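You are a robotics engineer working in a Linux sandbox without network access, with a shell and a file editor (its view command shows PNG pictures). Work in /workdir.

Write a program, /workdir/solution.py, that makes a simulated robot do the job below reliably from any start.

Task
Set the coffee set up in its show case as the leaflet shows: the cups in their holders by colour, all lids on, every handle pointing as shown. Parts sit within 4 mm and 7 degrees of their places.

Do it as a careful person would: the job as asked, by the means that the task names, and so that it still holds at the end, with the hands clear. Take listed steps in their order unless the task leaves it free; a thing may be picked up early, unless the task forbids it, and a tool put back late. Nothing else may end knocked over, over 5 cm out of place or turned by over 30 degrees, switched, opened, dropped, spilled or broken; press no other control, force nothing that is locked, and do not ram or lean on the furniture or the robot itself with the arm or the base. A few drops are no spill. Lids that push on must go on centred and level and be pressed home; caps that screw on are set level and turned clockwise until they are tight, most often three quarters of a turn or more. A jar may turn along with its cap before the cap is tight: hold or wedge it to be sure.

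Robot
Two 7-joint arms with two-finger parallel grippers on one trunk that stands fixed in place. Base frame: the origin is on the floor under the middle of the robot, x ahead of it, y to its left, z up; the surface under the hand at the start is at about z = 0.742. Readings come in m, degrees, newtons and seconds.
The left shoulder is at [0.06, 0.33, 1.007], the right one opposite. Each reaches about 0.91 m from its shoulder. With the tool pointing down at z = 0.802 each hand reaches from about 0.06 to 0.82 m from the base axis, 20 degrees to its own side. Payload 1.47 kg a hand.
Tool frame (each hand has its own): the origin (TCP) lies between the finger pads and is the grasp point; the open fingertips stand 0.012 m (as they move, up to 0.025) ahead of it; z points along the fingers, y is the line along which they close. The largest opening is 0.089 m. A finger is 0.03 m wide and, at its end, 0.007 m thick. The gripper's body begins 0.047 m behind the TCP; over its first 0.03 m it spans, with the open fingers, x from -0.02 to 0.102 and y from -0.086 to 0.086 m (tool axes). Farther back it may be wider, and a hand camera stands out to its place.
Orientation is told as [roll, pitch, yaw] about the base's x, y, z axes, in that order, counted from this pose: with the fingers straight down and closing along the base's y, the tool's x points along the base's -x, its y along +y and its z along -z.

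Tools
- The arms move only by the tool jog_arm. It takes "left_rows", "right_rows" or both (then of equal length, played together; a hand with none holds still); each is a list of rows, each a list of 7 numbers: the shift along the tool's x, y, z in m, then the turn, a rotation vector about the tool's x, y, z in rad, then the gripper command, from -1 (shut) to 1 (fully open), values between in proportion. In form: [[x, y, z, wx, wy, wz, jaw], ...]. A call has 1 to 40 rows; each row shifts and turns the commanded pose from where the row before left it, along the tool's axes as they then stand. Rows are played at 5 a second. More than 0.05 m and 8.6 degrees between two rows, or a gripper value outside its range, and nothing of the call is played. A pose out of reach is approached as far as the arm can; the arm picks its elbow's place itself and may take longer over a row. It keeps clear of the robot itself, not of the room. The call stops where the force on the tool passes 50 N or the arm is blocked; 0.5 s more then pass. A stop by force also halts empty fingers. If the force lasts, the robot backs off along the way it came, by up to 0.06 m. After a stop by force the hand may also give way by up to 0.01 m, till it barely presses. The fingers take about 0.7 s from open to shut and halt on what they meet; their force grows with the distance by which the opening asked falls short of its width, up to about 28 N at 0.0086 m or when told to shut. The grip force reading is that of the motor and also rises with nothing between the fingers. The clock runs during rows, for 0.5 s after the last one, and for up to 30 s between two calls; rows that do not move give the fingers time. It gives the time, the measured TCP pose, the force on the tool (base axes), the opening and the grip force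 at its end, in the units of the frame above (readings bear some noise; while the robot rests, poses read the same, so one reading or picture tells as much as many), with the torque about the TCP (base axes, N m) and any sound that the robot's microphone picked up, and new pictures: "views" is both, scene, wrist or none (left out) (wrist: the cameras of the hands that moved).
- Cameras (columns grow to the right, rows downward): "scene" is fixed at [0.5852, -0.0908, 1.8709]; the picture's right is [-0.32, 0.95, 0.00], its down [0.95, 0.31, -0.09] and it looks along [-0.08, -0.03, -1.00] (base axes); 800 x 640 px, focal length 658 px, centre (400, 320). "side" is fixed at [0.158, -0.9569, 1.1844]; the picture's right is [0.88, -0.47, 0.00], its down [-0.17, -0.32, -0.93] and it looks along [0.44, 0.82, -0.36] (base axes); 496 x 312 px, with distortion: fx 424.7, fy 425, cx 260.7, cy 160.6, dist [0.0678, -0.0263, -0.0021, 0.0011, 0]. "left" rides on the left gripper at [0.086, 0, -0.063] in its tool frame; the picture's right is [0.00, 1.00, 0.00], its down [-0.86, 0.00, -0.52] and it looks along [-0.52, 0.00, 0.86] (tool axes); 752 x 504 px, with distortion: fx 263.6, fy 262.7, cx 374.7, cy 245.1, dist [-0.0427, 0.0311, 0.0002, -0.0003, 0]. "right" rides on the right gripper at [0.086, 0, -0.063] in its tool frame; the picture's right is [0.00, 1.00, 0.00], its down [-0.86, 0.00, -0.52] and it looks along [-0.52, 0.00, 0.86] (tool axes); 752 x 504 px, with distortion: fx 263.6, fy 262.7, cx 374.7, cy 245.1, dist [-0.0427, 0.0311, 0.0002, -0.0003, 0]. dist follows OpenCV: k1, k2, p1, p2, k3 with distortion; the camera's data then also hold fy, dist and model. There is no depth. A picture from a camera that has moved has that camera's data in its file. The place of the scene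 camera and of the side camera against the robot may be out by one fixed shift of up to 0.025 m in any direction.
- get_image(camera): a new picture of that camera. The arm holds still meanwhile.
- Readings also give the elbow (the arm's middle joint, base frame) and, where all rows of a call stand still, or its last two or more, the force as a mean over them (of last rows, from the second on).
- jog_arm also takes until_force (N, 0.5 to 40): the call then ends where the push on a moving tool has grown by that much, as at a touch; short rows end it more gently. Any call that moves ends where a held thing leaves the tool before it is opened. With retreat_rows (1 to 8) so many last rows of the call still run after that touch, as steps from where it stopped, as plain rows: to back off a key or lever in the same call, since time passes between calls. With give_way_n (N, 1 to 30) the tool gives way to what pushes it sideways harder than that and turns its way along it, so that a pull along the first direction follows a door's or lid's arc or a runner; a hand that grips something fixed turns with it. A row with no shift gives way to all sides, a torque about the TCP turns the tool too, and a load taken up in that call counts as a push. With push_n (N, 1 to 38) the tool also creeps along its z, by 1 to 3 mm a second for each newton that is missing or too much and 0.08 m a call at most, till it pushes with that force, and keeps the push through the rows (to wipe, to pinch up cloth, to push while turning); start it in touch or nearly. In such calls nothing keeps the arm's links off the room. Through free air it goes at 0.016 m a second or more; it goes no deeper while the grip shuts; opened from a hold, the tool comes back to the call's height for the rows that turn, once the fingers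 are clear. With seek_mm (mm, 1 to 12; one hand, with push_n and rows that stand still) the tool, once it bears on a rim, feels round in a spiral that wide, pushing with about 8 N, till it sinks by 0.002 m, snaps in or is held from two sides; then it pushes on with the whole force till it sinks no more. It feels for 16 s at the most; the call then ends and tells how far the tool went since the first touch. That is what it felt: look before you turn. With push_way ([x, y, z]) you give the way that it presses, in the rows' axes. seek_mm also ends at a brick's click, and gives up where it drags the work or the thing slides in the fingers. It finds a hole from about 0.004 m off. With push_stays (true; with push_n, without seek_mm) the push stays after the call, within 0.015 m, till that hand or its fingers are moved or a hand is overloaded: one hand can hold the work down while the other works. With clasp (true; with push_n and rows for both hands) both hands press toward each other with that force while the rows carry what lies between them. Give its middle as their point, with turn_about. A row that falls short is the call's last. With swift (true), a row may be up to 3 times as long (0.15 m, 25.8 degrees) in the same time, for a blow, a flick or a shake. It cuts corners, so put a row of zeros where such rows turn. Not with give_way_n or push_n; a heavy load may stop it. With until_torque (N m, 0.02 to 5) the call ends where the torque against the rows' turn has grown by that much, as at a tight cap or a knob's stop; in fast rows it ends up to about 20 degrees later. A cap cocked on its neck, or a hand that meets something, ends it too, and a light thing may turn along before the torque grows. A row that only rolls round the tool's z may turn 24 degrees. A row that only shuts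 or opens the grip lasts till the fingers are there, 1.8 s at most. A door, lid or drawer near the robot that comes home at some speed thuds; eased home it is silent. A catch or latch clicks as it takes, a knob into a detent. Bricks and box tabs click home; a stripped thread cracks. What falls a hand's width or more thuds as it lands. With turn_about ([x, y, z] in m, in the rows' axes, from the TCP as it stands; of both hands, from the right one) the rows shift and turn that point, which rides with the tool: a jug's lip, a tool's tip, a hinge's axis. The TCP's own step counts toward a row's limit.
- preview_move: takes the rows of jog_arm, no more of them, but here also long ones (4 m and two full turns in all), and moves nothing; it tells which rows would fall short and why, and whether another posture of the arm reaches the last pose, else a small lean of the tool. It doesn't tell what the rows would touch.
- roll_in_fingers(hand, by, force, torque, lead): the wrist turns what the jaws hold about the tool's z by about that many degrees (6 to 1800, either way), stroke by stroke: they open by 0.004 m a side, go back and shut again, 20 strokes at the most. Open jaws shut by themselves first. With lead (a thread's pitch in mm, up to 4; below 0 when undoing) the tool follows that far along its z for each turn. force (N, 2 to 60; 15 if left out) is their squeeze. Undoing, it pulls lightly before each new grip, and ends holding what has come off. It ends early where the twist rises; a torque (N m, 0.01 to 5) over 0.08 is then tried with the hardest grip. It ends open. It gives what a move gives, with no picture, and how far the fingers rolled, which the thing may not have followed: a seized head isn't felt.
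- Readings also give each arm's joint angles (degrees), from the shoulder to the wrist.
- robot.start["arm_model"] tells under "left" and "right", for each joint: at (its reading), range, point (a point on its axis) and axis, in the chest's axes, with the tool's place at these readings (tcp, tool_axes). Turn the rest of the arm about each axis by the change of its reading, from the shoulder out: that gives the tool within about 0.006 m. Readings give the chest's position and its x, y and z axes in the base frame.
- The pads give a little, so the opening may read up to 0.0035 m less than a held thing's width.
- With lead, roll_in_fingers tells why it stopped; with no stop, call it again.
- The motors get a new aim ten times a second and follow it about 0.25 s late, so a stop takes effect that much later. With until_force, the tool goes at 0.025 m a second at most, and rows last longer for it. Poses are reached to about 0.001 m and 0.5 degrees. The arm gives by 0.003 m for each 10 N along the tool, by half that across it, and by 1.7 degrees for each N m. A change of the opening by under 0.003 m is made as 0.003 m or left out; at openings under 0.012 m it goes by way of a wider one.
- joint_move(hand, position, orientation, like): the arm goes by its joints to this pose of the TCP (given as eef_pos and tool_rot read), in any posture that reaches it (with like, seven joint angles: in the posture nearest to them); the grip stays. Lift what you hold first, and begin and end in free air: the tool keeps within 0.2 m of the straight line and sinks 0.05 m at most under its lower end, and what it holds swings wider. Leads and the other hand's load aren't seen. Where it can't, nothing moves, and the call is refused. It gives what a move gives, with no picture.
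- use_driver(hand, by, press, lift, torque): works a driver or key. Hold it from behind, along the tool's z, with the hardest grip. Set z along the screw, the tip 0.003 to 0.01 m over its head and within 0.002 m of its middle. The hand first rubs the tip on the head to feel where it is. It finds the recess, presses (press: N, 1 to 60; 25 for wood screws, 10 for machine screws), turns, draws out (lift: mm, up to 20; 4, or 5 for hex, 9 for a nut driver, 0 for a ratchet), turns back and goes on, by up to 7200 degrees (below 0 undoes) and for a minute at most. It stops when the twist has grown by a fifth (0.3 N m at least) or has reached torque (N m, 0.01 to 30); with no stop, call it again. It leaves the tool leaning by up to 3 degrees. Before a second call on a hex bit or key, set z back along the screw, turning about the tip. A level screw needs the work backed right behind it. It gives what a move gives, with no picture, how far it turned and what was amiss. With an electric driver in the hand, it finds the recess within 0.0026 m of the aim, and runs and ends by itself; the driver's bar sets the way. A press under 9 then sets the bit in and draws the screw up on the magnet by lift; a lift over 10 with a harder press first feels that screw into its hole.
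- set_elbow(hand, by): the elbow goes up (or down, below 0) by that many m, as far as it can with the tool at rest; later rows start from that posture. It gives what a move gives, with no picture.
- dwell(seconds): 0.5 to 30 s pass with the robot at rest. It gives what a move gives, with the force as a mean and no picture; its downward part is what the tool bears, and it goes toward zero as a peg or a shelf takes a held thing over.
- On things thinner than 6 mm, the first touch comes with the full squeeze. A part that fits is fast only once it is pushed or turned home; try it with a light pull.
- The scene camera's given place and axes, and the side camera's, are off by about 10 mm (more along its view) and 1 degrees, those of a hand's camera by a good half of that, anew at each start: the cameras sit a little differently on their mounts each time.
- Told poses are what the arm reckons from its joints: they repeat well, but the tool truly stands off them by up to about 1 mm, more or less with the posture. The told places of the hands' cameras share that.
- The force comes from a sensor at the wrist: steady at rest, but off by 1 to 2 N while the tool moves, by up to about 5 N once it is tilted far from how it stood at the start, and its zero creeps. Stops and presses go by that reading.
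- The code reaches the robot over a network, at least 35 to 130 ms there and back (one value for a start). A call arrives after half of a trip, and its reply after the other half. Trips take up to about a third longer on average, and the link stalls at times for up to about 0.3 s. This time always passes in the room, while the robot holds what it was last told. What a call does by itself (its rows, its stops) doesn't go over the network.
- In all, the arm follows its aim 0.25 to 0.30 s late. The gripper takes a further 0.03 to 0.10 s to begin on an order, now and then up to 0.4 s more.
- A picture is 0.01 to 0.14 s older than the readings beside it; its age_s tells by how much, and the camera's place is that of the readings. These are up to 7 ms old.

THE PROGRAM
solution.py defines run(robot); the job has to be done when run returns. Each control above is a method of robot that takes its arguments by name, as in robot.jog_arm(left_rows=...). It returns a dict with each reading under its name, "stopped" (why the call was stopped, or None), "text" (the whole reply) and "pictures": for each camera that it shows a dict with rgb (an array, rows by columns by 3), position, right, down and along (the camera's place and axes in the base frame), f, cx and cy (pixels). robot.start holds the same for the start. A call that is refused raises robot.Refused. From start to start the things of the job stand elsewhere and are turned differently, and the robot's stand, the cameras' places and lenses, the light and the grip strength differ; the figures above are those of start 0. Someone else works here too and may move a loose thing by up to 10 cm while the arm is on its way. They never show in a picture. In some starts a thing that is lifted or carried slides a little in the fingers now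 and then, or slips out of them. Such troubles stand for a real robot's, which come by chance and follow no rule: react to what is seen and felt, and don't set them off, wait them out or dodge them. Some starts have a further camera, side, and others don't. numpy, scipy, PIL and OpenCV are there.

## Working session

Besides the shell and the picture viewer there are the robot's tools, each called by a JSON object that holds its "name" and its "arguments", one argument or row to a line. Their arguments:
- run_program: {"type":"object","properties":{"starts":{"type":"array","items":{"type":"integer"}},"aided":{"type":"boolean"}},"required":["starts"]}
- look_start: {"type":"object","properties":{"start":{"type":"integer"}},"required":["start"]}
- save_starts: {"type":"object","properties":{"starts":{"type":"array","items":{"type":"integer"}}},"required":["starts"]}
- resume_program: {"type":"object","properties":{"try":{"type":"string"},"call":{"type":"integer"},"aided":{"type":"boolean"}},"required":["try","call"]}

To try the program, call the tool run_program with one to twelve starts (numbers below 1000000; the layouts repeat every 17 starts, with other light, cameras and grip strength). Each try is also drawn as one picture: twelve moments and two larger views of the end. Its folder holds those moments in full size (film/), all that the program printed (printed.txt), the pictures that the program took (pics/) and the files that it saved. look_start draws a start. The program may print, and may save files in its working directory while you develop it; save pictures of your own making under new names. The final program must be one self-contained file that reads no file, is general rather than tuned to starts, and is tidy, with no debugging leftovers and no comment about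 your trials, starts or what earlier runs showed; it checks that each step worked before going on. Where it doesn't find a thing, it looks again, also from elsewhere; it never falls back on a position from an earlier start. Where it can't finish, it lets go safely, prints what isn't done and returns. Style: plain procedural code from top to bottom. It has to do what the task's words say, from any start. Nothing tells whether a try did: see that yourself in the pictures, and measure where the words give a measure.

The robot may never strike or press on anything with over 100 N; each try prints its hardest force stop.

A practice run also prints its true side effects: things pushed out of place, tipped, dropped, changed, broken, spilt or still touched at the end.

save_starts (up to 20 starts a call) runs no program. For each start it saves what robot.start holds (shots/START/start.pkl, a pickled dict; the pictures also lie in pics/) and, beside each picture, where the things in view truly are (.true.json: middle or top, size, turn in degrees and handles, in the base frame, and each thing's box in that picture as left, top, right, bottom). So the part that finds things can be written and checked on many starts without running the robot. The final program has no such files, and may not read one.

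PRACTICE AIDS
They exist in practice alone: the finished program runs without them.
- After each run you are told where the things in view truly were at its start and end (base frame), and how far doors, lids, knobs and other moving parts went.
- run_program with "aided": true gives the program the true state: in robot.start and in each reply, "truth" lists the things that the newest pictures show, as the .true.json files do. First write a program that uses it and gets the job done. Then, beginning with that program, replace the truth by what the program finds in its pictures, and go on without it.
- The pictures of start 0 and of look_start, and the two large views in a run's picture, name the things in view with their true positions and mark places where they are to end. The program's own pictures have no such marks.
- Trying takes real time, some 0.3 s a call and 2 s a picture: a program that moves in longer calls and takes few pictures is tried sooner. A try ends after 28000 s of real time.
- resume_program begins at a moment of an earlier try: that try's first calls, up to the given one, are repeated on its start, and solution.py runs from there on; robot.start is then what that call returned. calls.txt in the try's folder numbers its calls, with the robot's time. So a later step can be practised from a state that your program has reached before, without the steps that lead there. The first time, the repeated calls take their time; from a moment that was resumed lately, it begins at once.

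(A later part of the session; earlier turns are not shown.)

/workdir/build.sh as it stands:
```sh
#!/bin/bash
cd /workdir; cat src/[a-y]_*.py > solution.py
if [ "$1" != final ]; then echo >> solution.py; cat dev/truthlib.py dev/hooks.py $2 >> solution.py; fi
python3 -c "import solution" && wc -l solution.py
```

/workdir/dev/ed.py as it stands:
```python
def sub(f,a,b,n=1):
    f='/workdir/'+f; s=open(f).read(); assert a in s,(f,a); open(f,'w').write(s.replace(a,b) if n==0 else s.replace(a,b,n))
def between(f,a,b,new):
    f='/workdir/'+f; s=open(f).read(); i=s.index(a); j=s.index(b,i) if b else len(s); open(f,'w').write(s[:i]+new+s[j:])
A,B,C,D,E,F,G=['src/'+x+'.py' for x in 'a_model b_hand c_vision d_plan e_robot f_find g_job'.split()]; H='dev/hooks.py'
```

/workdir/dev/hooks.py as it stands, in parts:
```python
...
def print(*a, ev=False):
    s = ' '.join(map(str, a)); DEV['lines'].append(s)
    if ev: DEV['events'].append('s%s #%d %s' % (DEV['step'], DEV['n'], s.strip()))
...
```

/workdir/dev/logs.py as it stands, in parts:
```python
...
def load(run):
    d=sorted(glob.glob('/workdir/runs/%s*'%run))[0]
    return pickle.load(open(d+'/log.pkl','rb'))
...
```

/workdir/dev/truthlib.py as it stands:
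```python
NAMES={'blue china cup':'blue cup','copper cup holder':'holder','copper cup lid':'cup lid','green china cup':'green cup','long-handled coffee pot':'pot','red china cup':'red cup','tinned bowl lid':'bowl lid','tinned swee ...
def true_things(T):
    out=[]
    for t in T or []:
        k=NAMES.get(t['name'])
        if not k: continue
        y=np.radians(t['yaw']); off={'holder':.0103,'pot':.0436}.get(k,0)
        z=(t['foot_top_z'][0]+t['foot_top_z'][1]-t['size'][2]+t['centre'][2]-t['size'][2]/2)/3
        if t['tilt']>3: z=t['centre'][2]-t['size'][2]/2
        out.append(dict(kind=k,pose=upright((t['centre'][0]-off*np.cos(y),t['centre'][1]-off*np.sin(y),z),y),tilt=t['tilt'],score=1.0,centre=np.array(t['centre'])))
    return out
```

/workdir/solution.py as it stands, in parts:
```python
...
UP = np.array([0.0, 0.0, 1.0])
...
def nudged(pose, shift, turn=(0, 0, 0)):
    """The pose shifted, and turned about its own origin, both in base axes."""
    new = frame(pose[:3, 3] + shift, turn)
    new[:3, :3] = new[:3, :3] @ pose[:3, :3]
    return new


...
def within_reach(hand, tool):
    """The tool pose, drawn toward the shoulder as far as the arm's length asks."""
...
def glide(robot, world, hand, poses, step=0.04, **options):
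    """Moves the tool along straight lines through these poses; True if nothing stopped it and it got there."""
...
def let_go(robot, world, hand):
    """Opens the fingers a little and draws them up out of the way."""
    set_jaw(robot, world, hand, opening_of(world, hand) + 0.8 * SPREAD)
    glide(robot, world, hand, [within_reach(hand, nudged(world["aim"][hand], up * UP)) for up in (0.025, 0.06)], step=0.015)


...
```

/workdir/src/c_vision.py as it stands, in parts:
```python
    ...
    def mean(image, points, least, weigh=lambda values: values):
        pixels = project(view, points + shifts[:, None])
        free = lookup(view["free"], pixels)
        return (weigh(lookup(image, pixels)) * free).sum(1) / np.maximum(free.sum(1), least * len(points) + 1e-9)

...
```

```bash
cd /workdir && printf '\n\n' >> src/c_vision.py && sed -n 1298p solution.py && cat > /tmp/e.py <<'EOF'
exec(open('dev/ed.py').read())
sub(G,'''    glide(robot, world, hand, [within_reach(hand, nudged(world["aim"][hand], up * UP)) for up in (0.025, 0.06)], step=0.015)
''','''    way_out = [within_reach(hand, nudged(world["aim"][hand], up * UP)) for up in (0.025, 0.06)]
    glide(robot, world, hand, way_out, step=0.015)
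''')
EOF
python3 /tmp/e.py; ./build.sh final; awk 'length>120{print FILENAME": "FNR}' solution.py; ls runs 2>/dev/null | tail -3; ls
```

```text
    glide(robot, world, hand, [within_reach(hand, nudged(world["aim"][hand], up * UP)) for up in (0.025, 0.06)], step=0.015)
1508 solution.py
016_start12
016_start15
016_start16
build.sh
dev
mont.py
pics
runs
shots
solution.py
src
start0
tr.py
v
```

{"name": "run_program", "arguments": {
  "starts": [102,103,104,105,106,107,108,109,110,111]
}}

```text
start 102: the program ran to its end; ended at 721 s after 437 calls; force stops 0; side effects: none; picture: runs/017_start102/film.png
truly, at the start (base frame, m): copper cup holder middle [0.426, -0.118, 0.754], turned 124.0 degrees; blue china cup middle [0.756, -0.317, 0.752], turned -77.0 degrees; copper cup lid middle [0.515, -0.452, 0.752], turned 152.0 degrees; copper cup holder middle [0.64, 0.117, 0.754], turned -97.0 degrees; red china cup middle [0.489, -0.242, 0.752], turned -170.0 degrees; copper cup lid middle [0.612, -0.465, 0.752], turned -72.0 degrees; copper cup holder middle [0.787, 0.127, 0.754], turned -63.0 degrees; green china cup middle [0.616, -0.36, 0.752], turned 116.0 degrees; copper cup lid middle [0.747, -0.524, 0.752], turned 138.0 degrees; tinned sweet bowl middle [0.519, 0.16, 0.755], turned 39.0 degrees; tinned bowl lid middle [0.624, -0.573, 0.752], turned 17.0 degrees; long-handled coffee pot middle [0.661, 0.329, 0.777], turned 170.0 degrees; velvet-lined show case middle [0.667, -0.113, 0.744], turned -88.0 degrees
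truly, at the end (base frame, m): copper cup holder middle [0.628, -0.205, 0.766], turned -87.0 degrees; blue china cup middle [0.622, -0.016, 0.778], turned -46.0 degrees; copper cup lid middle [0.622, -0.015, 0.812], turned -161.0 degrees; copper cup holder middle [0.626, -0.116, 0.766], turned -88.0 degrees; red china cup middle [0.626, -0.106, 0.778], turned -153.0 degrees; copper cup lid middle [0.626, -0.105, 0.812], turned -40.0 degrees; copper cup holder middle [0.622, -0.026, 0.766], turned -89.0 degrees; green china cup middle [0.629, -0.194, 0.778], turned 133.0 degrees; copper cup lid middle [0.629, -0.195, 0.812], turned 170.0 degrees; tinned sweet bowl middle [0.705, -0.028, 0.767], turned 9.0 degrees; tinned bowl lid middle [0.705, -0.028, 0.804], turned 63.0 degrees; long-handled coffee pot middle [0.711, -0.17, 0.789], turned -87.0 degrees
The coffee set is in its case.

start 103: the program ran to its end; ended at 742 s after 429 calls; force stops 0; side effects: none; picture: runs/017_start103/film.png
truly, at the start (base frame, m): copper cup holder middle [0.524, 0.097, 0.762], turned 65.0 degrees; blue china cup middle [0.689, -0.433, 0.76], turned 81.0 degrees; copper cup lid middle [0.31, -0.379, 0.76], turned 5.0 degrees; copper cup holder middle [0.666, 0.071, 0.762], turned 64.0 degrees; red china cup middle [0.45, -0.32, 0.76], turned 66.0 degrees; copper cup lid middle [0.625, -0.525, 0.76], turned 32.0 degrees; copper cup holder middle [0.771, 0.075, 0.762], turned 133.0 degrees; green china cup middle [0.542, -0.385, 0.76], turned 169.0 degrees; copper cup lid middle [0.812, -0.57, 0.76], turned -127.0 degrees; tinned sweet bowl middle [0.503, 0.282, 0.763], turned -9.0 degrees; tinned bowl lid middle [0.621, -0.717, 0.76], turned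 65.0 degrees; long-handled coffee pot middle [0.706, 0.232, 0.785], turned 11.0 degrees; velvet-lined show case middle [0.648, -0.185, 0.752], turned -96.0 degrees
truly, at the end (base frame, m): copper cup holder middle [0.606, -0.18, 0.774], turned -95.0 degrees; blue china cup middle [0.618, -0.081, 0.786], turned 119.0 degrees; copper cup lid middle [0.619, -0.081, 0.82], turned 43.0 degrees; copper cup holder middle [0.595, -0.271, 0.774], turned -97.0 degrees; red china cup middle [0.608, -0.169, 0.786], turned 74.0 degrees; copper cup lid middle [0.607, -0.169, 0.82], turned 70.0 degrees; copper cup holder middle [0.616, -0.091, 0.774], turned -97.0 degrees; green china cup middle [0.597, -0.261, 0.786], turned 176.0 degrees; copper cup lid middle [0.598, -0.26, 0.82], turned -103.0 degrees; tinned sweet bowl middle [0.696, -0.105, 0.775], turned -47.0 degrees; tinned bowl lid middle [0.697, -0.105, 0.812], turned 118.0 degrees; long-handled coffee pot middle [0.681, -0.248, 0.797], turned -96.0 degrees
The coffee set is in its case.

start 104: the program ran to its end; ended at 762 s after 453 calls; force stops 0; side effects: none; picture: runs/017_start104/film.png
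truly, at the start (base frame, m): copper cup holder middle [0.371, -0.014, 0.755], turned 40.0 degrees; blue china cup middle [0.755, -0.404, 0.753], turned -124.0 degrees; copper cup lid middle [0.445, -0.433, 0.753], turned 24.0 degrees; copper cup holder middle [0.541, 0.086, 0.755], turned 107.0 degrees; red china cup middle [0.423, -0.26, 0.753], turned 162.0 degrees; copper cup lid middle [0.552, -0.377, 0.753], turned -89.0 degrees; copper cup holder middle [0.646, 0.081, 0.755], turned 79.0 degrees; green china cup middle [0.67, -0.411, 0.753], turned 67.0 degrees; copper cup lid middle [0.706, -0.489, 0.753], turned 103.0 degrees; tinned sweet bowl middle [0.455, -0.11, 0.756], turned -101.0 degrees; tinned bowl lid middle [0.553, -0.563, 0.753], turned -31.0 degrees; long-handled coffee pot middle [0.577, 0.244, 0.778], turned 144.0 degrees; velvet-lined show case middle [0.621, -0.136, 0.745], turned -91.0 degrees
truly, at the end (base frame, m): copper cup holder middle [0.578, -0.226, 0.767], turned -90.0 degrees; blue china cup middle [0.582, -0.036, 0.779], turned -94.0 degrees; copper cup lid middle [0.581, -0.126, 0.813], turned 68.0 degrees; copper cup holder middle [0.581, -0.045, 0.767], turned -92.0 degrees; red china cup middle [0.58, -0.126, 0.779], turned 176.0 degrees; copper cup lid middle [0.583, -0.035, 0.813], turned -58.0 degrees; copper cup holder middle [0.58, -0.135, 0.767], turned -91.0 degrees; green china cup middle [0.577, -0.216, 0.779], turned 81.0 degrees; copper cup lid middle [0.578, -0.216, 0.813], turned 131.0 degrees; tinned sweet bowl middle [0.663, -0.051, 0.768], turned -101.0 degrees; tinned bowl lid middle [0.664, -0.051, 0.805], turned 12.0 degrees; long-handled coffee pot middle [0.66, -0.195, 0.79], turned -91.0 degrees
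The bowl lid slipped out of the fingers.
The cup lid slipped out of the fingers.
The coffee set is in its case.

start 105: the program ran to its end; ended at 694 s after 407 calls; force stops 0; side effects: none; picture: runs/017_start105/film.png
truly, at the start (base frame, m): copper cup holder middle [0.401, -0.038, 0.772], turned 58.0 degrees; blue china cup middle [0.714, -0.472, 0.77], turned -75.0 degrees; copper cup lid middle [0.401, -0.43, 0.77], turned 69.0 degrees; copper cup holder middle [0.652, -0.006, 0.772], turned 83.0 degrees; red china cup middle [0.472, -0.332, 0.77], turned 91.0 degrees; copper cup lid middle [0.626, -0.51, 0.77], turned -62.0 degrees; copper cup holder middle [0.766, 0.006, 0.772], turned -179.0 degrees; green china cup middle [0.634, -0.417, 0.77], turned -6.0 degrees; copper cup lid middle [0.717, -0.554, 0.77], turned -115.0 degrees; tinned sweet bowl middle [0.377, 0.064, 0.773], turned -123.0 degrees; tinned bowl lid middle [0.425, -0.588, 0.77], turned -17.0 degrees; long-handled coffee pot middle [0.636, 0.134, 0.795], turned 116.0 degrees; velvet-lined show case middle [0.658, -0.211, 0.762], turned -92.0 degrees
truly, at the end (base frame, m): copper cup holder middle [0.613, -0.299, 0.784], turned -91.0 degrees; blue china cup middle [0.62, -0.109, 0.796], turned -47.0 degrees; copper cup lid middle [0.621, -0.109, 0.83], turned 112.0 degrees; copper cup holder middle [0.616, -0.21, 0.784], turned -92.0 degrees; red china cup middle [0.617, -0.199, 0.796], turned 103.0 degrees; copper cup lid middle [0.617, -0.199, 0.83], turned -34.0 degrees; copper cup holder middle [0.619, -0.12, 0.784], turned -91.0 degrees; green china cup middle [0.614, -0.289, 0.796], turned 7.0 degrees; copper cup lid middle [0.614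, -0.289, 0.83], turned -87.0 degrees; tinned sweet bowl middle [0.701, -0.127, 0.785], turned -154.0 degrees; tinned bowl lid middle [0.702, -0.128, 0.822], turned 41.0 degrees; long-handled coffee pot middle [0.696, -0.271, 0.807], turned -91.0 degrees
The coffee set is in its case.

start 106: the program ran to its end; ended at 650 s after 411 calls; force stops 0; side effects: none; picture: runs/017_start106/film.png
truly, at the start (base frame, m): copper cup holder middle [0.481, -0.128, 0.757], turned -33.0 degrees; blue china cup middle [0.679, -0.514, 0.755], turned -53.0 degrees; copper cup lid middle [0.558, -0.575, 0.755], turned -114.0 degrees; copper cup holder middle [0.626, -0.048, 0.757], turned 107.0 degrees; red china cup middle [0.37, -0.459, 0.755], turned 18.0 degrees; copper cup lid middle [0.689, -0.678, 0.755], turned 149.0 degrees; copper cup holder middle [0.715, -0.084, 0.757], turned 93.0 degrees; green china cup middle [0.584, -0.494, 0.755], turned -15.0 degrees; copper cup lid middle [0.764, -0.596, 0.755], turned 110.0 degrees; tinned sweet bowl middle [0.461, -0.279, 0.758], turned -58.0 degrees; tinned bowl lid middle [0.338, -0.678, 0.755], turned -134.0 degrees; long-handled coffee pot middle [0.672, 0.076, 0.78], turned -171.0 degrees
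truly, at the end (base frame, m): copper cup holder middle [0.574, -0.372, 0.769], turned -96.0 degrees; blue china cup middle [0.592, -0.181, 0.781], turned -14.0 degrees; copper cup lid middle [0.593, -0.181, 0.815], turned -75.0 degrees; copper cup holder middle [0.59, -0.191, 0.769], turned -96.0 degrees; red china cup middle [0.583, -0.269, 0.781], turned 43.0 degrees; copper cup lid middle [0.576, -0.36, 0.815], turned 173.0 degrees; copper cup holder middle [0.582, -0.28, 0.769], turned -95.0 degrees; green china cup middle [0.576, -0.36, 0.781], turned -6.0 degrees; copper cup lid middle [0.583, -0.27, 0.815], turned 135.0 degrees; tinned sweet bowl middle [0.671, -0.204, 0.77], turned -48.0 degrees; tinned bowl lid middle [0.672, -0.204, 0.807], turned -65.0 degrees; long-handled coffee pot middle [0.658, -0.347, 0.792], turned -97.0 degrees
The coffee set is in its case.

start 107: the program ran to its end; ended at 903 s after 538 calls; force stops 0; side effects: none; picture: runs/017_start107/film.png
truly, at the start (base frame, m): copper cup holder middle [0.464, -0.098, 0.762], turned -159.0 degrees; blue china cup middle [0.761, -0.413, 0.76], turned -153.0 degrees; copper cup lid middle [0.383, -0.431, 0.76], turned -102.0 degrees; copper cup holder middle [0.646, 0.016, 0.762], turned 91.0 degrees; red china cup middle [0.378, -0.356, 0.76], turned -13.0 degrees; copper cup lid middle [0.643, -0.59, 0.76], turned 164.0 degrees; copper cup holder middle [0.794, 0.045, 0.762], turned 102.0 degrees; green china cup middle [0.584, -0.437, 0.76], turned 144.0 degrees; copper cup lid middle [0.721, -0.495, 0.76], turned -60.0 degrees; tinned sweet bowl middle [0.554, 0.084, 0.763], turned 62.0 degrees; tinned bowl lid middle [0.494, -0.674, 0.76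], turned -159.0 degrees; long-handled coffee pot middle [0.632, 0.183, 0.786], turned -166.0 degrees; velvet-lined show case middle [0.642, -0.224, 0.753], turned -94.0 degrees
truly, at the end (base frame, m): copper cup holder middle [0.593, -0.312, 0.774], turned -94.0 degrees; blue china cup middle [0.607, -0.121, 0.786], turned -128.0 degrees; copper cup lid middle [0.608, -0.121, 0.82], turned -62.0 degrees; copper cup holder middle [0.6, -0.22, 0.774], turned -94.0 degrees; red china cup middle [0.6, -0.21, 0.786], turned -2.0 degrees; copper cup lid middle [0.594, -0.301, 0.82], turned -171.0 degrees; copper cup holder middle [0.607, -0.131, 0.774], turned -93.0 degrees; green china cup middle [0.594, -0.302, 0.786], turned 155.0 degrees; copper cup lid middle [0.601, -0.21, 0.82], turned -34.0 degrees; tinned sweet bowl middle [0.688, -0.142, 0.775], turned 44.0 degrees; tinned bowl lid middle [0.689, -0.142, 0.812], turned -103.0 degrees; long-handled coffee pot middle [0.678, -0.286, 0.798], turned -94.0 degrees
The coffee set is in its case.

start 108: the program ran to its end; ended at 790 s after 466 calls; force stops 0; side effects: none; picture: runs/017_start108/film.png
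truly, at the start (base frame, m): copper cup holder middle [0.436, -0.078, 0.753], turned -38.0 degrees; blue china cup middle [0.731, -0.403, 0.75], turned -127.0 degrees; copper cup lid middle [0.327, -0.439, 0.75], turned -2.0 degrees; copper cup holder middle [0.653, 0.074, 0.753], turned 49.0 degrees; red china cup middle [0.449, -0.294, 0.75], turned 30.0 degrees; copper cup lid middle [0.536, -0.489, 0.75], turned 167.0 degrees; copper cup holder middle [0.776, 0.037, 0.753], turned 99.0 degrees; green china cup middle [0.59, -0.4, 0.75], turned -166.0 degrees; copper cup lid middle [0.771, -0.491, 0.75], turned -89.0 degrees; tinned sweet bowl middle [0.56, 0.149, 0.753], turned 153.0 degrees; tinned bowl lid middle [0.645, -0.637, 0.75], turned -104.0 degrees; long-handled coffee pot middle [0.71, 0.229, 0.776], turned -76.0 degrees; velvet-lined show case middle [0.651, -0.172, 0.743], turned -94.0 degrees
truly, at the end (base frame, m): copper cup holder middle [0.603, -0.259, 0.765], turned -93.0 degrees; blue china cup middle [0.617, -0.069, 0.776], turned -101.0 degrees; copper cup lid middle [0.617, -0.07, 0.81], turned 44.0 degrees; copper cup holder middle [0.616, -0.08, 0.765], turned -95.0 degrees; red china cup middle [0.611, -0.158, 0.776], turned 41.0 degrees; copper cup lid middle [0.604, -0.249, 0.81], turned -167.0 degrees; copper cup holder middle [0.609, -0.169, 0.765], turned -94.0 degrees; green china cup middle [0.604, -0.249, 0.776], turned -155.0 degrees; copper cup lid middle [0.61, -0.159, 0.81], turned -63.0 degrees; tinned sweet bowl middle [0.698, -0.09, 0.765], turned 134.0 degrees; tinned bowl lid middle [0.698, -0.09, 0.802], turned -24.0 degrees; long-handled coffee pot middle [0.686, -0.233, 0.788], turned -95.0 degrees
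The bowl lid slipped out of the fingers.
The cup lid slipped out of the fingers.
The coffee set is in its case.

start 109: the program ran to its end; ended at 696 s after 425 calls; force stops 0; side effects: none; picture: runs/017_start109/film.png
truly, at the start (base frame, m): copper cup holder middle [0.361, -0.14, 0.767], turned 11.0 degrees; blue china cup middle [0.657, -0.509, 0.765], turned -90.0 degrees; copper cup lid middle [0.402, -0.372, 0.765], turned 15.0 degrees; copper cup holder middle [0.599, 0.049, 0.767], turned 97.0 degrees; red china cup middle [0.495, -0.508, 0.765], turned 5.0 degrees; copper cup lid middle [0.659, -0.439, 0.765], turned -82.0 degrees; copper cup holder middle [0.712, -0.009, 0.767], turned -76.0 degrees; green china cup middle [0.58, -0.425, 0.765], turned -27.0 degrees; copper cup lid middle [0.574, -0.516, 0.765], turned -92.0 degrees; tinned sweet bowl middle [0.442, 0.054, 0.768], turned -132.0 degrees; tinned bowl lid middle [0.519, -0.663, 0.765], turned -39.0 degrees; long-handled coffee pot middle [0.622, 0.23, 0.79], turned -164.0 degrees; velvet-lined show case middle [0.622, -0.226, 0.758], turned -93.0 degrees
truly, at the end (base frame, m): copper cup holder middle [0.576, -0.314, 0.779], turned -93.0 degrees; blue china cup middle [0.587, -0.123, 0.791], turned -48.0 degrees; copper cup lid middle [0.587, -0.123, 0.825], turned 41.0 degrees; copper cup holder middle [0.585, -0.133, 0.779], turned -94.0 degrees; red china cup middle [0.582, -0.213, 0.791], turned 46.0 degrees; copper cup lid middle [0.581, -0.213, 0.825], turned -55.0 degrees; copper cup holder middle [0.58, -0.223, 0.779], turned -93.0 degrees; green china cup middle [0.576, -0.304, 0.791], turned -15.0 degrees; copper cup lid middle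 [0.577, -0.303, 0.825], turned -66.0 degrees; tinned sweet bowl middle [0.667, -0.143, 0.78], turned -166.0 degrees; tinned bowl lid middle [0.668, -0.143, 0.817], turned 17.0 degrees; long-handled coffee pot middle [0.66, -0.285, 0.802], turned -92.0 degrees
The coffee set is in its case.

start 110: the program ran to its end; ended at 791 s after 467 calls; force stops 0; side effects: none; picture: runs/017_start110/film.png
truly, at the start (base frame, m): copper cup holder middle [0.669, 0.291, 0.756], turned 106.0 degrees; blue china cup middle [0.85, -0.338, 0.754], turned -173.0 degrees; copper cup lid middle [0.485, -0.364, 0.754], turned -45.0 degrees; copper cup holder middle [0.609, 0.188, 0.756], turned 106.0 degrees; red china cup middle [0.504, -0.258, 0.754], turned 121.0 degrees; copper cup lid middle [0.654, -0.354, 0.754], turned -66.0 degrees; copper cup holder middle [0.829, 0.24, 0.756], turned 113.0 degrees; green china cup middle [0.755, -0.287, 0.754], turned 6.0 degrees; copper cup lid middle [0.741, -0.44, 0.754], turned 61.0 degrees; tinned sweet bowl middle [0.557, 0.392, 0.757], turned 68.0 degrees; tinned bowl lid middle [0.622, -0.48, 0.754], turned -146.0 degrees; long-handled coffee pot middle [0.379, -0.014, 0.779], turned 130.0 degrees; velvet-lined show case middle [0.652, -0.067, 0.747], turned -91.0 degrees
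truly, at the end (base frame, m): copper cup holder middle [0.611, 0.023, 0.768], turned -90.0 degrees; blue china cup middle [0.611, 0.033, 0.78], turned -144.0 degrees; copper cup lid middle [0.611, -0.057, 0.814], turned -16.0 degrees; copper cup holder middle [0.609, -0.157, 0.768], turned -91.0 degrees; red china cup middle [0.611, -0.056, 0.78], turned 135.0 degrees; copper cup lid middle [0.612, 0.033, 0.814], turned -41.0 degrees; copper cup holder middle [0.61, -0.067, 0.768], turned -91.0 degrees; green china cup middle [0.61, -0.146, 0.78], turned 20.0 degrees; copper cup lid middle [0.611, -0.146, 0.814], turned 91.0 degrees; tinned sweet bowl middle [0.692, 0.018, 0.769], turned 37.0 degrees; tinned bowl lid middle [0.693, 0.019, 0.806], turned -102.0 degrees; long-handled coffee pot middle [0.692, -0.126, 0.791], turned -91.0 degrees
The holder slipped out of the fingers.
The cup lid slipped out of the fingers.
The coffee set is in its case.

start 111: the program ran to its end; ended at 670 s after 411 calls; force stops 0; side effects: none; picture: runs/017_start111/film.png
truly, at the start (base frame, m): copper cup holder middle [0.525, -0.017, 0.769], turned 29.0 degrees; blue china cup middle [0.78, -0.422, 0.767], turned 159.0 degrees; copper cup lid middle [0.437, -0.457, 0.767], turned 143.0 degrees; copper cup holder middle [0.67, 0.019, 0.769], turned -67.0 degrees; red china cup middle [0.553, -0.419, 0.767], turned -65.0 degrees; copper cup lid middle [0.685, -0.56, 0.767], turned -128.0 degrees; copper cup holder middle [0.771, 0.109, 0.769], turned -8.0 degrees; green china cup middle [0.675, -0.451, 0.767], turned 9.0 degrees; copper cup lid middle [0.885, -0.596, 0.767], turned -83.0 degrees; tinned sweet bowl middle [0.562, 0.125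, 0.77], turned -3.0 degrees; tinned bowl lid middle [0.581, -0.638, 0.767], turned 166.0 degrees; long-handled coffee pot middle [0.401, 0.045, 0.793], turned 111.0 degrees; velvet-lined show case middle [0.682, -0.222, 0.76], turned -85.0 degrees
truly, at the end (base frame, m): copper cup holder middle [0.648, -0.317, 0.781], turned -85.0 degrees; blue china cup middle [0.632, -0.126, 0.793], turned 179.0 degrees; copper cup lid middle [0.632, -0.126, 0.827], turned 177.0 degrees; copper cup holder middle [0.641, -0.227, 0.781], turned -84.0 degrees; red china cup middle [0.64, -0.217, 0.793], turned -46.0 degrees; copper cup lid middle [0.64, -0.216, 0.827], turned -94.0 degrees; copper cup holder middle [0.633, -0.136, 0.781], turned -87.0 degrees; green china cup middle [0.648, -0.305, 0.793], turned 28.0 degrees; copper cup lid middle [0.648, -0.305, 0.827], turned 41.0 degrees; tinned sweet bowl middle [0.715, -0.134, 0.782], turned -29.0 degrees; tinned bowl lid middle [0.716, -0.134, 0.819], turned -144.0 degrees; long-handled coffee pot middle [0.727, -0.277, 0.805], turned -84.0 degrees
The coffee set is in its case.
```

```bash
cd /workdir && ls runs/017_start106 runs/017_start106/film | head -40; cat runs/017_start106/printed.txt; grep -rl "truly, at the end" runs/017_start106 | head
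```

```text
runs/017_start106:
calls.txt
film
film.png
pics
printed.txt
solution.py

runs/017_start106/film:
00_0s.png
01_31s.png
02_56s.png
03_98s.png
04_133s.png
05_183s.png
06_278s.png
07_359s.png
08_438s.png
09_513s.png
10_583s.png
11_650s.png
The coffee set is in its case.
```

View /workdir/runs/017_start106/film.png

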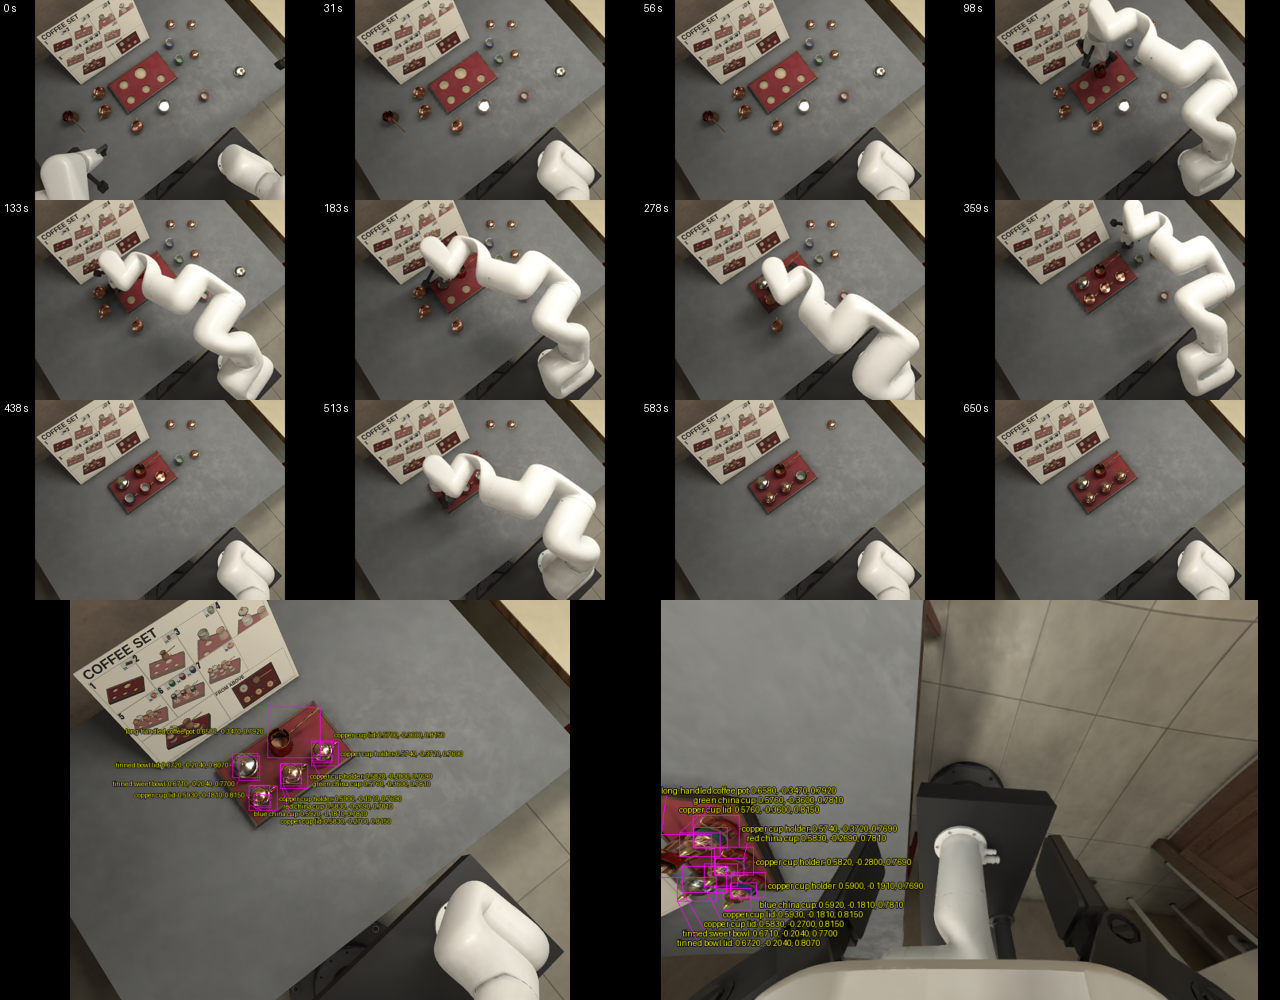

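{"name": "save_starts", "arguments": {
  "starts": [102,103,104,105,106,107,108,109,110,111]
}}

```text
shots/102: start.pkl, pics/000_scene.true.json, pics/000_right.true.json, pics/000_left.true.json, pics/000_side.true.json
shots/103: start.pkl, pics/000_scene.true.json, pics/000_right.true.json, pics/000_left.true.json, pics/000_side.true.json
shots/104: start.pkl, pics/000_scene.true.json, pics/000_right.true.json, pics/000_left.true.json, pics/000_side.true.json
shots/105: start.pkl, pics/000_scene.true.json, pics/000_right.true.json, pics/000_left.true.json, pics/000_side.true.json
shots/106: start.pkl, pics/000_scene.true.json, pics/000_right.true.json, pics/000_left.true.json, pics/000_side.true.json
shots/107: start.pkl, pics/000_scene.true.json, pics/000_right.true.json, pics/000_left.true.json, pics/000_side.true.json
shots/108: start.pkl, pics/000_scene.true.json, pics/000_right.true.json, pics/000_left.true.json, pics/000_side.true.json
shots/109: start.pkl, pics/000_scene.true.json, pics/000_right.true.json, pics/000_left.true.json, pics/000_side.true.json
shots/110: start.pkl, pics/000_scene.true.json, pics/000_right.true.json, pics/000_left.true.json, pics/000_side.true.json
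shots/111: start.pkl, pics/000_scene.true.json, pics/000_right.true.json, pics/000_left.true.json, pics/000_side.true.json
```

```bash
cd /workdir && ls shots/106 shots/106/pics; grep -h -A0 -o '"name": "velvet[^}]*' shots/106/pics/*.true.json | head -3; python3 - <<'EOF'
import json,glob
for s in range(102,112):
    out=None
    for f in glob.glob(f'shots/{s}/**/*.true.json',recursive=True):
        d=json.load(open(f))
        for t in (d if isinstance(d,list) else d.get('things',[])):
            if 'case' in json.dumps(t): out=t
    print(s,out)
EOF
```

```text
shots/106:
pics
start.pkl

shots/106/pics:
000_left.json
000_left.png
000_left.true.json
000_right.json
000_right.png
000_right.true.json
000_scene.json
000_scene.png
000_scene.true.json
000_side.json
000_side.png
000_side.true.json
102 {'name': 'velvet-lined show case', 'centre': [0.667, -0.113, 0.744], 'size': [0.3, 0.176, 0.025], 'yaw': -88.0, 'tilt': 0, 'foot_top_z': [0.732, 0.757], 'box': [89, 253, 290, 336]}
103 {'name': 'velvet-lined show case', 'centre': [0.648, -0.185, 0.752], 'size': [0.3, 0.176, 0.025], 'yaw': -96.0, 'tilt': 0, 'foot_top_z': [0.74, 0.765], 'box': [-51, 235, 203, 348]}
104 {'name': 'velvet-lined show case', 'centre': [0.621, -0.136, 0.745], 'size': [0.3, 0.176, 0.025], 'yaw': -91.0, 'tilt': 0, 'foot_top_z': [0.733, 0.758], 'box': [62, 235, 283, 326]}
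105 {'name': 'velvet-lined show case', 'centre': [0.658, -0.211, 0.762], 'size': [0.3, 0.176, 0.025], 'yaw': -92.0, 'tilt': 0, 'foot_top_z': [0.75, 0.775], 'box': [-49, 207, 197, 328]}
106 None
107 {'name': 'velvet-lined show case', 'centre': [0.642, -0.224, 0.753], 'size': [0.3, 0.176, 0.025], 'yaw': -94.0, 'tilt': 0, 'foot_top_z': [0.74, 0.765], 'box': [-30, 248, 245, 355]}
108 {'name': 'velvet-lined show case', 'centre': [0.651, -0.172, 0.743], 'size': [0.3, 0.176, 0.025], 'yaw': -94.0, 'tilt': 0, 'foot_top_z': [0.73, 0.755], 'box': [53, 233, 263, 324]}
109 {'name': 'velvet-lined show case', 'centre': [0.622, -0.226, 0.758], 'size': [0.3, 0.176, 0.025], 'yaw': -93.0, 'tilt': 0, 'foot_top_z': [0.745, 0.77], 'box': [87, 243, 282, 328]}
110 {'name': 'velvet-lined show case', 'centre': [0.652, -0.067, 0.747], 'size': [0.3, 0.176, 0.025], 'yaw': -91.0, 'tilt': 0, 'foot_top_z': [0.734, 0.759], 'box': [-30, 262, 247, 363]}
111 {'name': 'velvet-lined show case', 'centre': [0.682, -0.222, 0.76], 'size': [0.3, 0.176, 0.025], 'yaw': -85.0, 'tilt': 0, 'foot_top_z': [0.747, 0.772], 'box': [-54, 263, 222, 371]}
```

```bash
cd /workdir && cat > dev/measure.py <<'EOF'
import json,glob,sys,numpy as np
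def truth(s):
    out=[]
    for f in glob.glob(f'shots/{s}/pics/*.true.json'):
        d=json.load(open(f))
        for t in (d if isinstance(d,list) else d.get('things',[])):
            if not any(t['name']==o['name'] and t['centre']==o['centre'] for o in out): out.append(t)
    return out
def case_of(s):
    T=truth(s); c=[t for t in T if 'case' in t['name']]
    if c: return (*c[0]['centre'],c[0]['yaw']),''
    res=[]
    for o in [int(p.split('/')[1]) for p in glob.glob('shots/*')]:
        if o%17!=s%17: continue
        O=truth(o); c=[t for t in O if 'case' in t['name']]
        if not c: continue
        pr=[(a,b) for a in O for b in T if a['name']==b['name'] and 'copper' not in a['name']]
        A=np.array([complex(*a['centre'][:2]) for a,b in pr]); B=np.array([complex(*b['centre'][:2]) for a,b in pr])
        r=np.sum((B-B.mean())*np.conj(A-A.mean())); r/=abs(r); p=B.mean()+r*(complex(*c[0]['centre'][:2])-A.mean())
        dz=np.mean([b['centre'][2]-a['centre'][2] for a,b in pr])
        return (p.real,p.imag,c[0]['centre'][2]+dz,c[0]['yaw']+np.degrees(np.angle(r))),'(case via start %d, fit %.1f mm)'%(o,1e3*abs(B.mean()+r*(A-A.mean())-B).max())
    return None,'no case'
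W=dict(P=(15,40),B=(-85,40),b=(-100,-42),r=(-10,-42),g=(80,-42))
ORDER=['H','b','L','H','r','L','H','g','L','B','BL','P']
Z=dict(H=22,b=34,r=34,g=34,L=68,B=23,BL=60,P=45)
for line in open(sys.argv[1]):
    if not line.strip(): continue
    s,rest=line.split(':'); rows=[list(map(float,r.split())) for r in rest.split(';')]
    c,note=case_of(int(s))
    if c is None: print(s,note); continue
    rot=np.exp(-1j*np.radians(c[3])); worst=[];used=set();ang=[];dz=[]
    for k,r in zip(ORDER,rows):
        p=complex(r[0],r[1])
        if k in 'HP': p-=dict(H=10.3,P=43.6)[k]*np.exp(1j*np.radians(r[3])); ang.append(abs(r[3]-c[3]))
        q=(p-1e3*complex(*c[:2]))*rot
        w=min(dict(H='brg',L='brg',BL='B').get(k,k),key=lambda w:abs(q-complex(*W[w]))); used.add((k,w))
        worst.append(abs(q-complex(*W[w]))); dz.append(abs(r[2]-1e3*c[2]-Z[k]))
    print(s,'places',len(used),'max off %.1f mm (%s)'%(max(worst),ORDER[np.argmax(worst)]),'dz %.1f'%max(dz),'handle %.1f deg'%max(ang),note)
EOF
cat > dev/end17.txt <<'EOF'
102: 628 -205 766 -87; 622 -16 778; 622 -15 812; 626 -116 766 -88; 626 -106 778; 626 -105 812; 622 -26 766 -89; 629 -194 778; 629 -195 812; 705 -28 767; 705 -28 804; 711 -170 789 -87
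103: 606 -180 774 -95; 618 -81 786; 619 -81 820; 595 -271 774 -97; 608 -169 786; 607 -169 820; 616 -91 774 -97; 597 -261 786; 598 -260 820; 696 -105 775; 697 -105 812; 681 -248 797 -96
104: 578 -226 767 -90; 582 -36 779; 581 -126 813; 581 -45 767 -92; 580 -126 779; 583 -35 813; 580 -135 767 -91; 577 -216 779; 578 -216 813; 663 -51 768; 664 -51 805; 660 -195 790 -91
105: 613 -299 784 -91; 620 -109 796; 621 -109 830; 616 -210 784 -92; 617 -199 796; 617 -199 830; 619 -120 784 -91; 614 -289 796; 614 -289 830; 701 -127 785; 702 -128 822; 696 -271 807 -91
106: 574 -372 769 -96; 592 -181 781; 593 -181 815; 590 -191 769 -96; 583 -269 781; 576 -360 815; 582 -280 769 -95; 576 -360 781; 583 -270 815; 671 -204 770; 672 -204 807; 658 -347 792 -97
107: 593 -312 774 -94; 607 -121 786; 608 -121 820; 600 -220 774 -94; 600 -210 786; 594 -301 820; 607 -131 774 -93; 594 -302 786; 601 -210 820; 688 -142 775; 689 -142 812; 678 -286 798 -94
108: 603 -259 765 -93; 617 -69 776; 617 -70 810; 616 -80 765 -95; 611 -158 776; 604 -249 810; 609 -169 765 -94; 604 -249 776; 610 -159 810; 698 -90 765; 698 -90 802; 686 -233 788 -95
109: 576 -314 779 -93; 587 -123 791; 587 -123 825; 585 -133 779 -94; 582 -213 791; 581 -213 825; 580 -223 779 -93; 576 -304 791; 577 -303 825; 667 -143 780; 668 -143 817; 660 -285 802 -92
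110: 611 23 768 -90; 611 33 780; 611 -57 814; 609 -157 768 -91; 611 -56 780; 612 33 814; 610 -67 768 -91; 610 -146 780; 611 -146 814; 692 18 769; 693 19 806; 692 -126 791 -91
111: 648 -317 781 -85; 632 -126 793; 632 -126 827; 641 -227 781 -84; 640 -217 793; 640 -216 827; 633 -136 781 -87; 648 -305 793; 648 -305 827; 715 -134 782; 716 -134 819; 727 -277 805 -84
EOF
python3 dev/measure.py dev/end17.txt
python3 - <<'EOF'
import glob,cv2,numpy as np
ims=[]
for s in range(102,112):
    fs=sorted(glob.glob(f'/workdir/runs/017_start{s}/pics/*.png'))
    im=cv2.imread(fs[-2]); im=im[90:400,170:580].copy(); cv2.putText(im,str(s),(5,22),0,0.7,(0,255,255),2); ims.append(im)
ims+= [0*ims[0]]*2
cv2.imwrite('/workdir/v/end17.png',np.vstack([np.hstack(ims[i:i+4]) for i in (0,4,8)]))
EOF
```

```text
102 places 12 max off 2.0 mm (r) dz 0.0 handle 1.0 deg 
103 places 12 max off 2.3 mm (L) dz 0.0 handle 1.0 deg 
104 places 12 max off 2.3 mm (L) dz 0.0 handle 1.0 deg 
105 places 12 max off 1.6 mm (L) dz 0.0 handle 1.0 deg 
106 places 12 max off 2.4 mm (r) dz 0.0 handle 2.0 deg (case via start 4, fit 0.0 mm)
107 places 12 max off 1.4 mm (H) dz 1.0 handle 1.0 deg 
108 places 12 max off 1.6 mm (r) dz 1.0 handle 1.0 deg 
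109 places 12 max off 1.9 mm (b) dz 1.0 handle 1.0 deg 
110 places 12 max off 2.4 mm (L) dz 1.0 handle 1.0 deg 
111 places 12 max off 1.6 mm (BL) dz 1.0 handle 2.0 deg 
```

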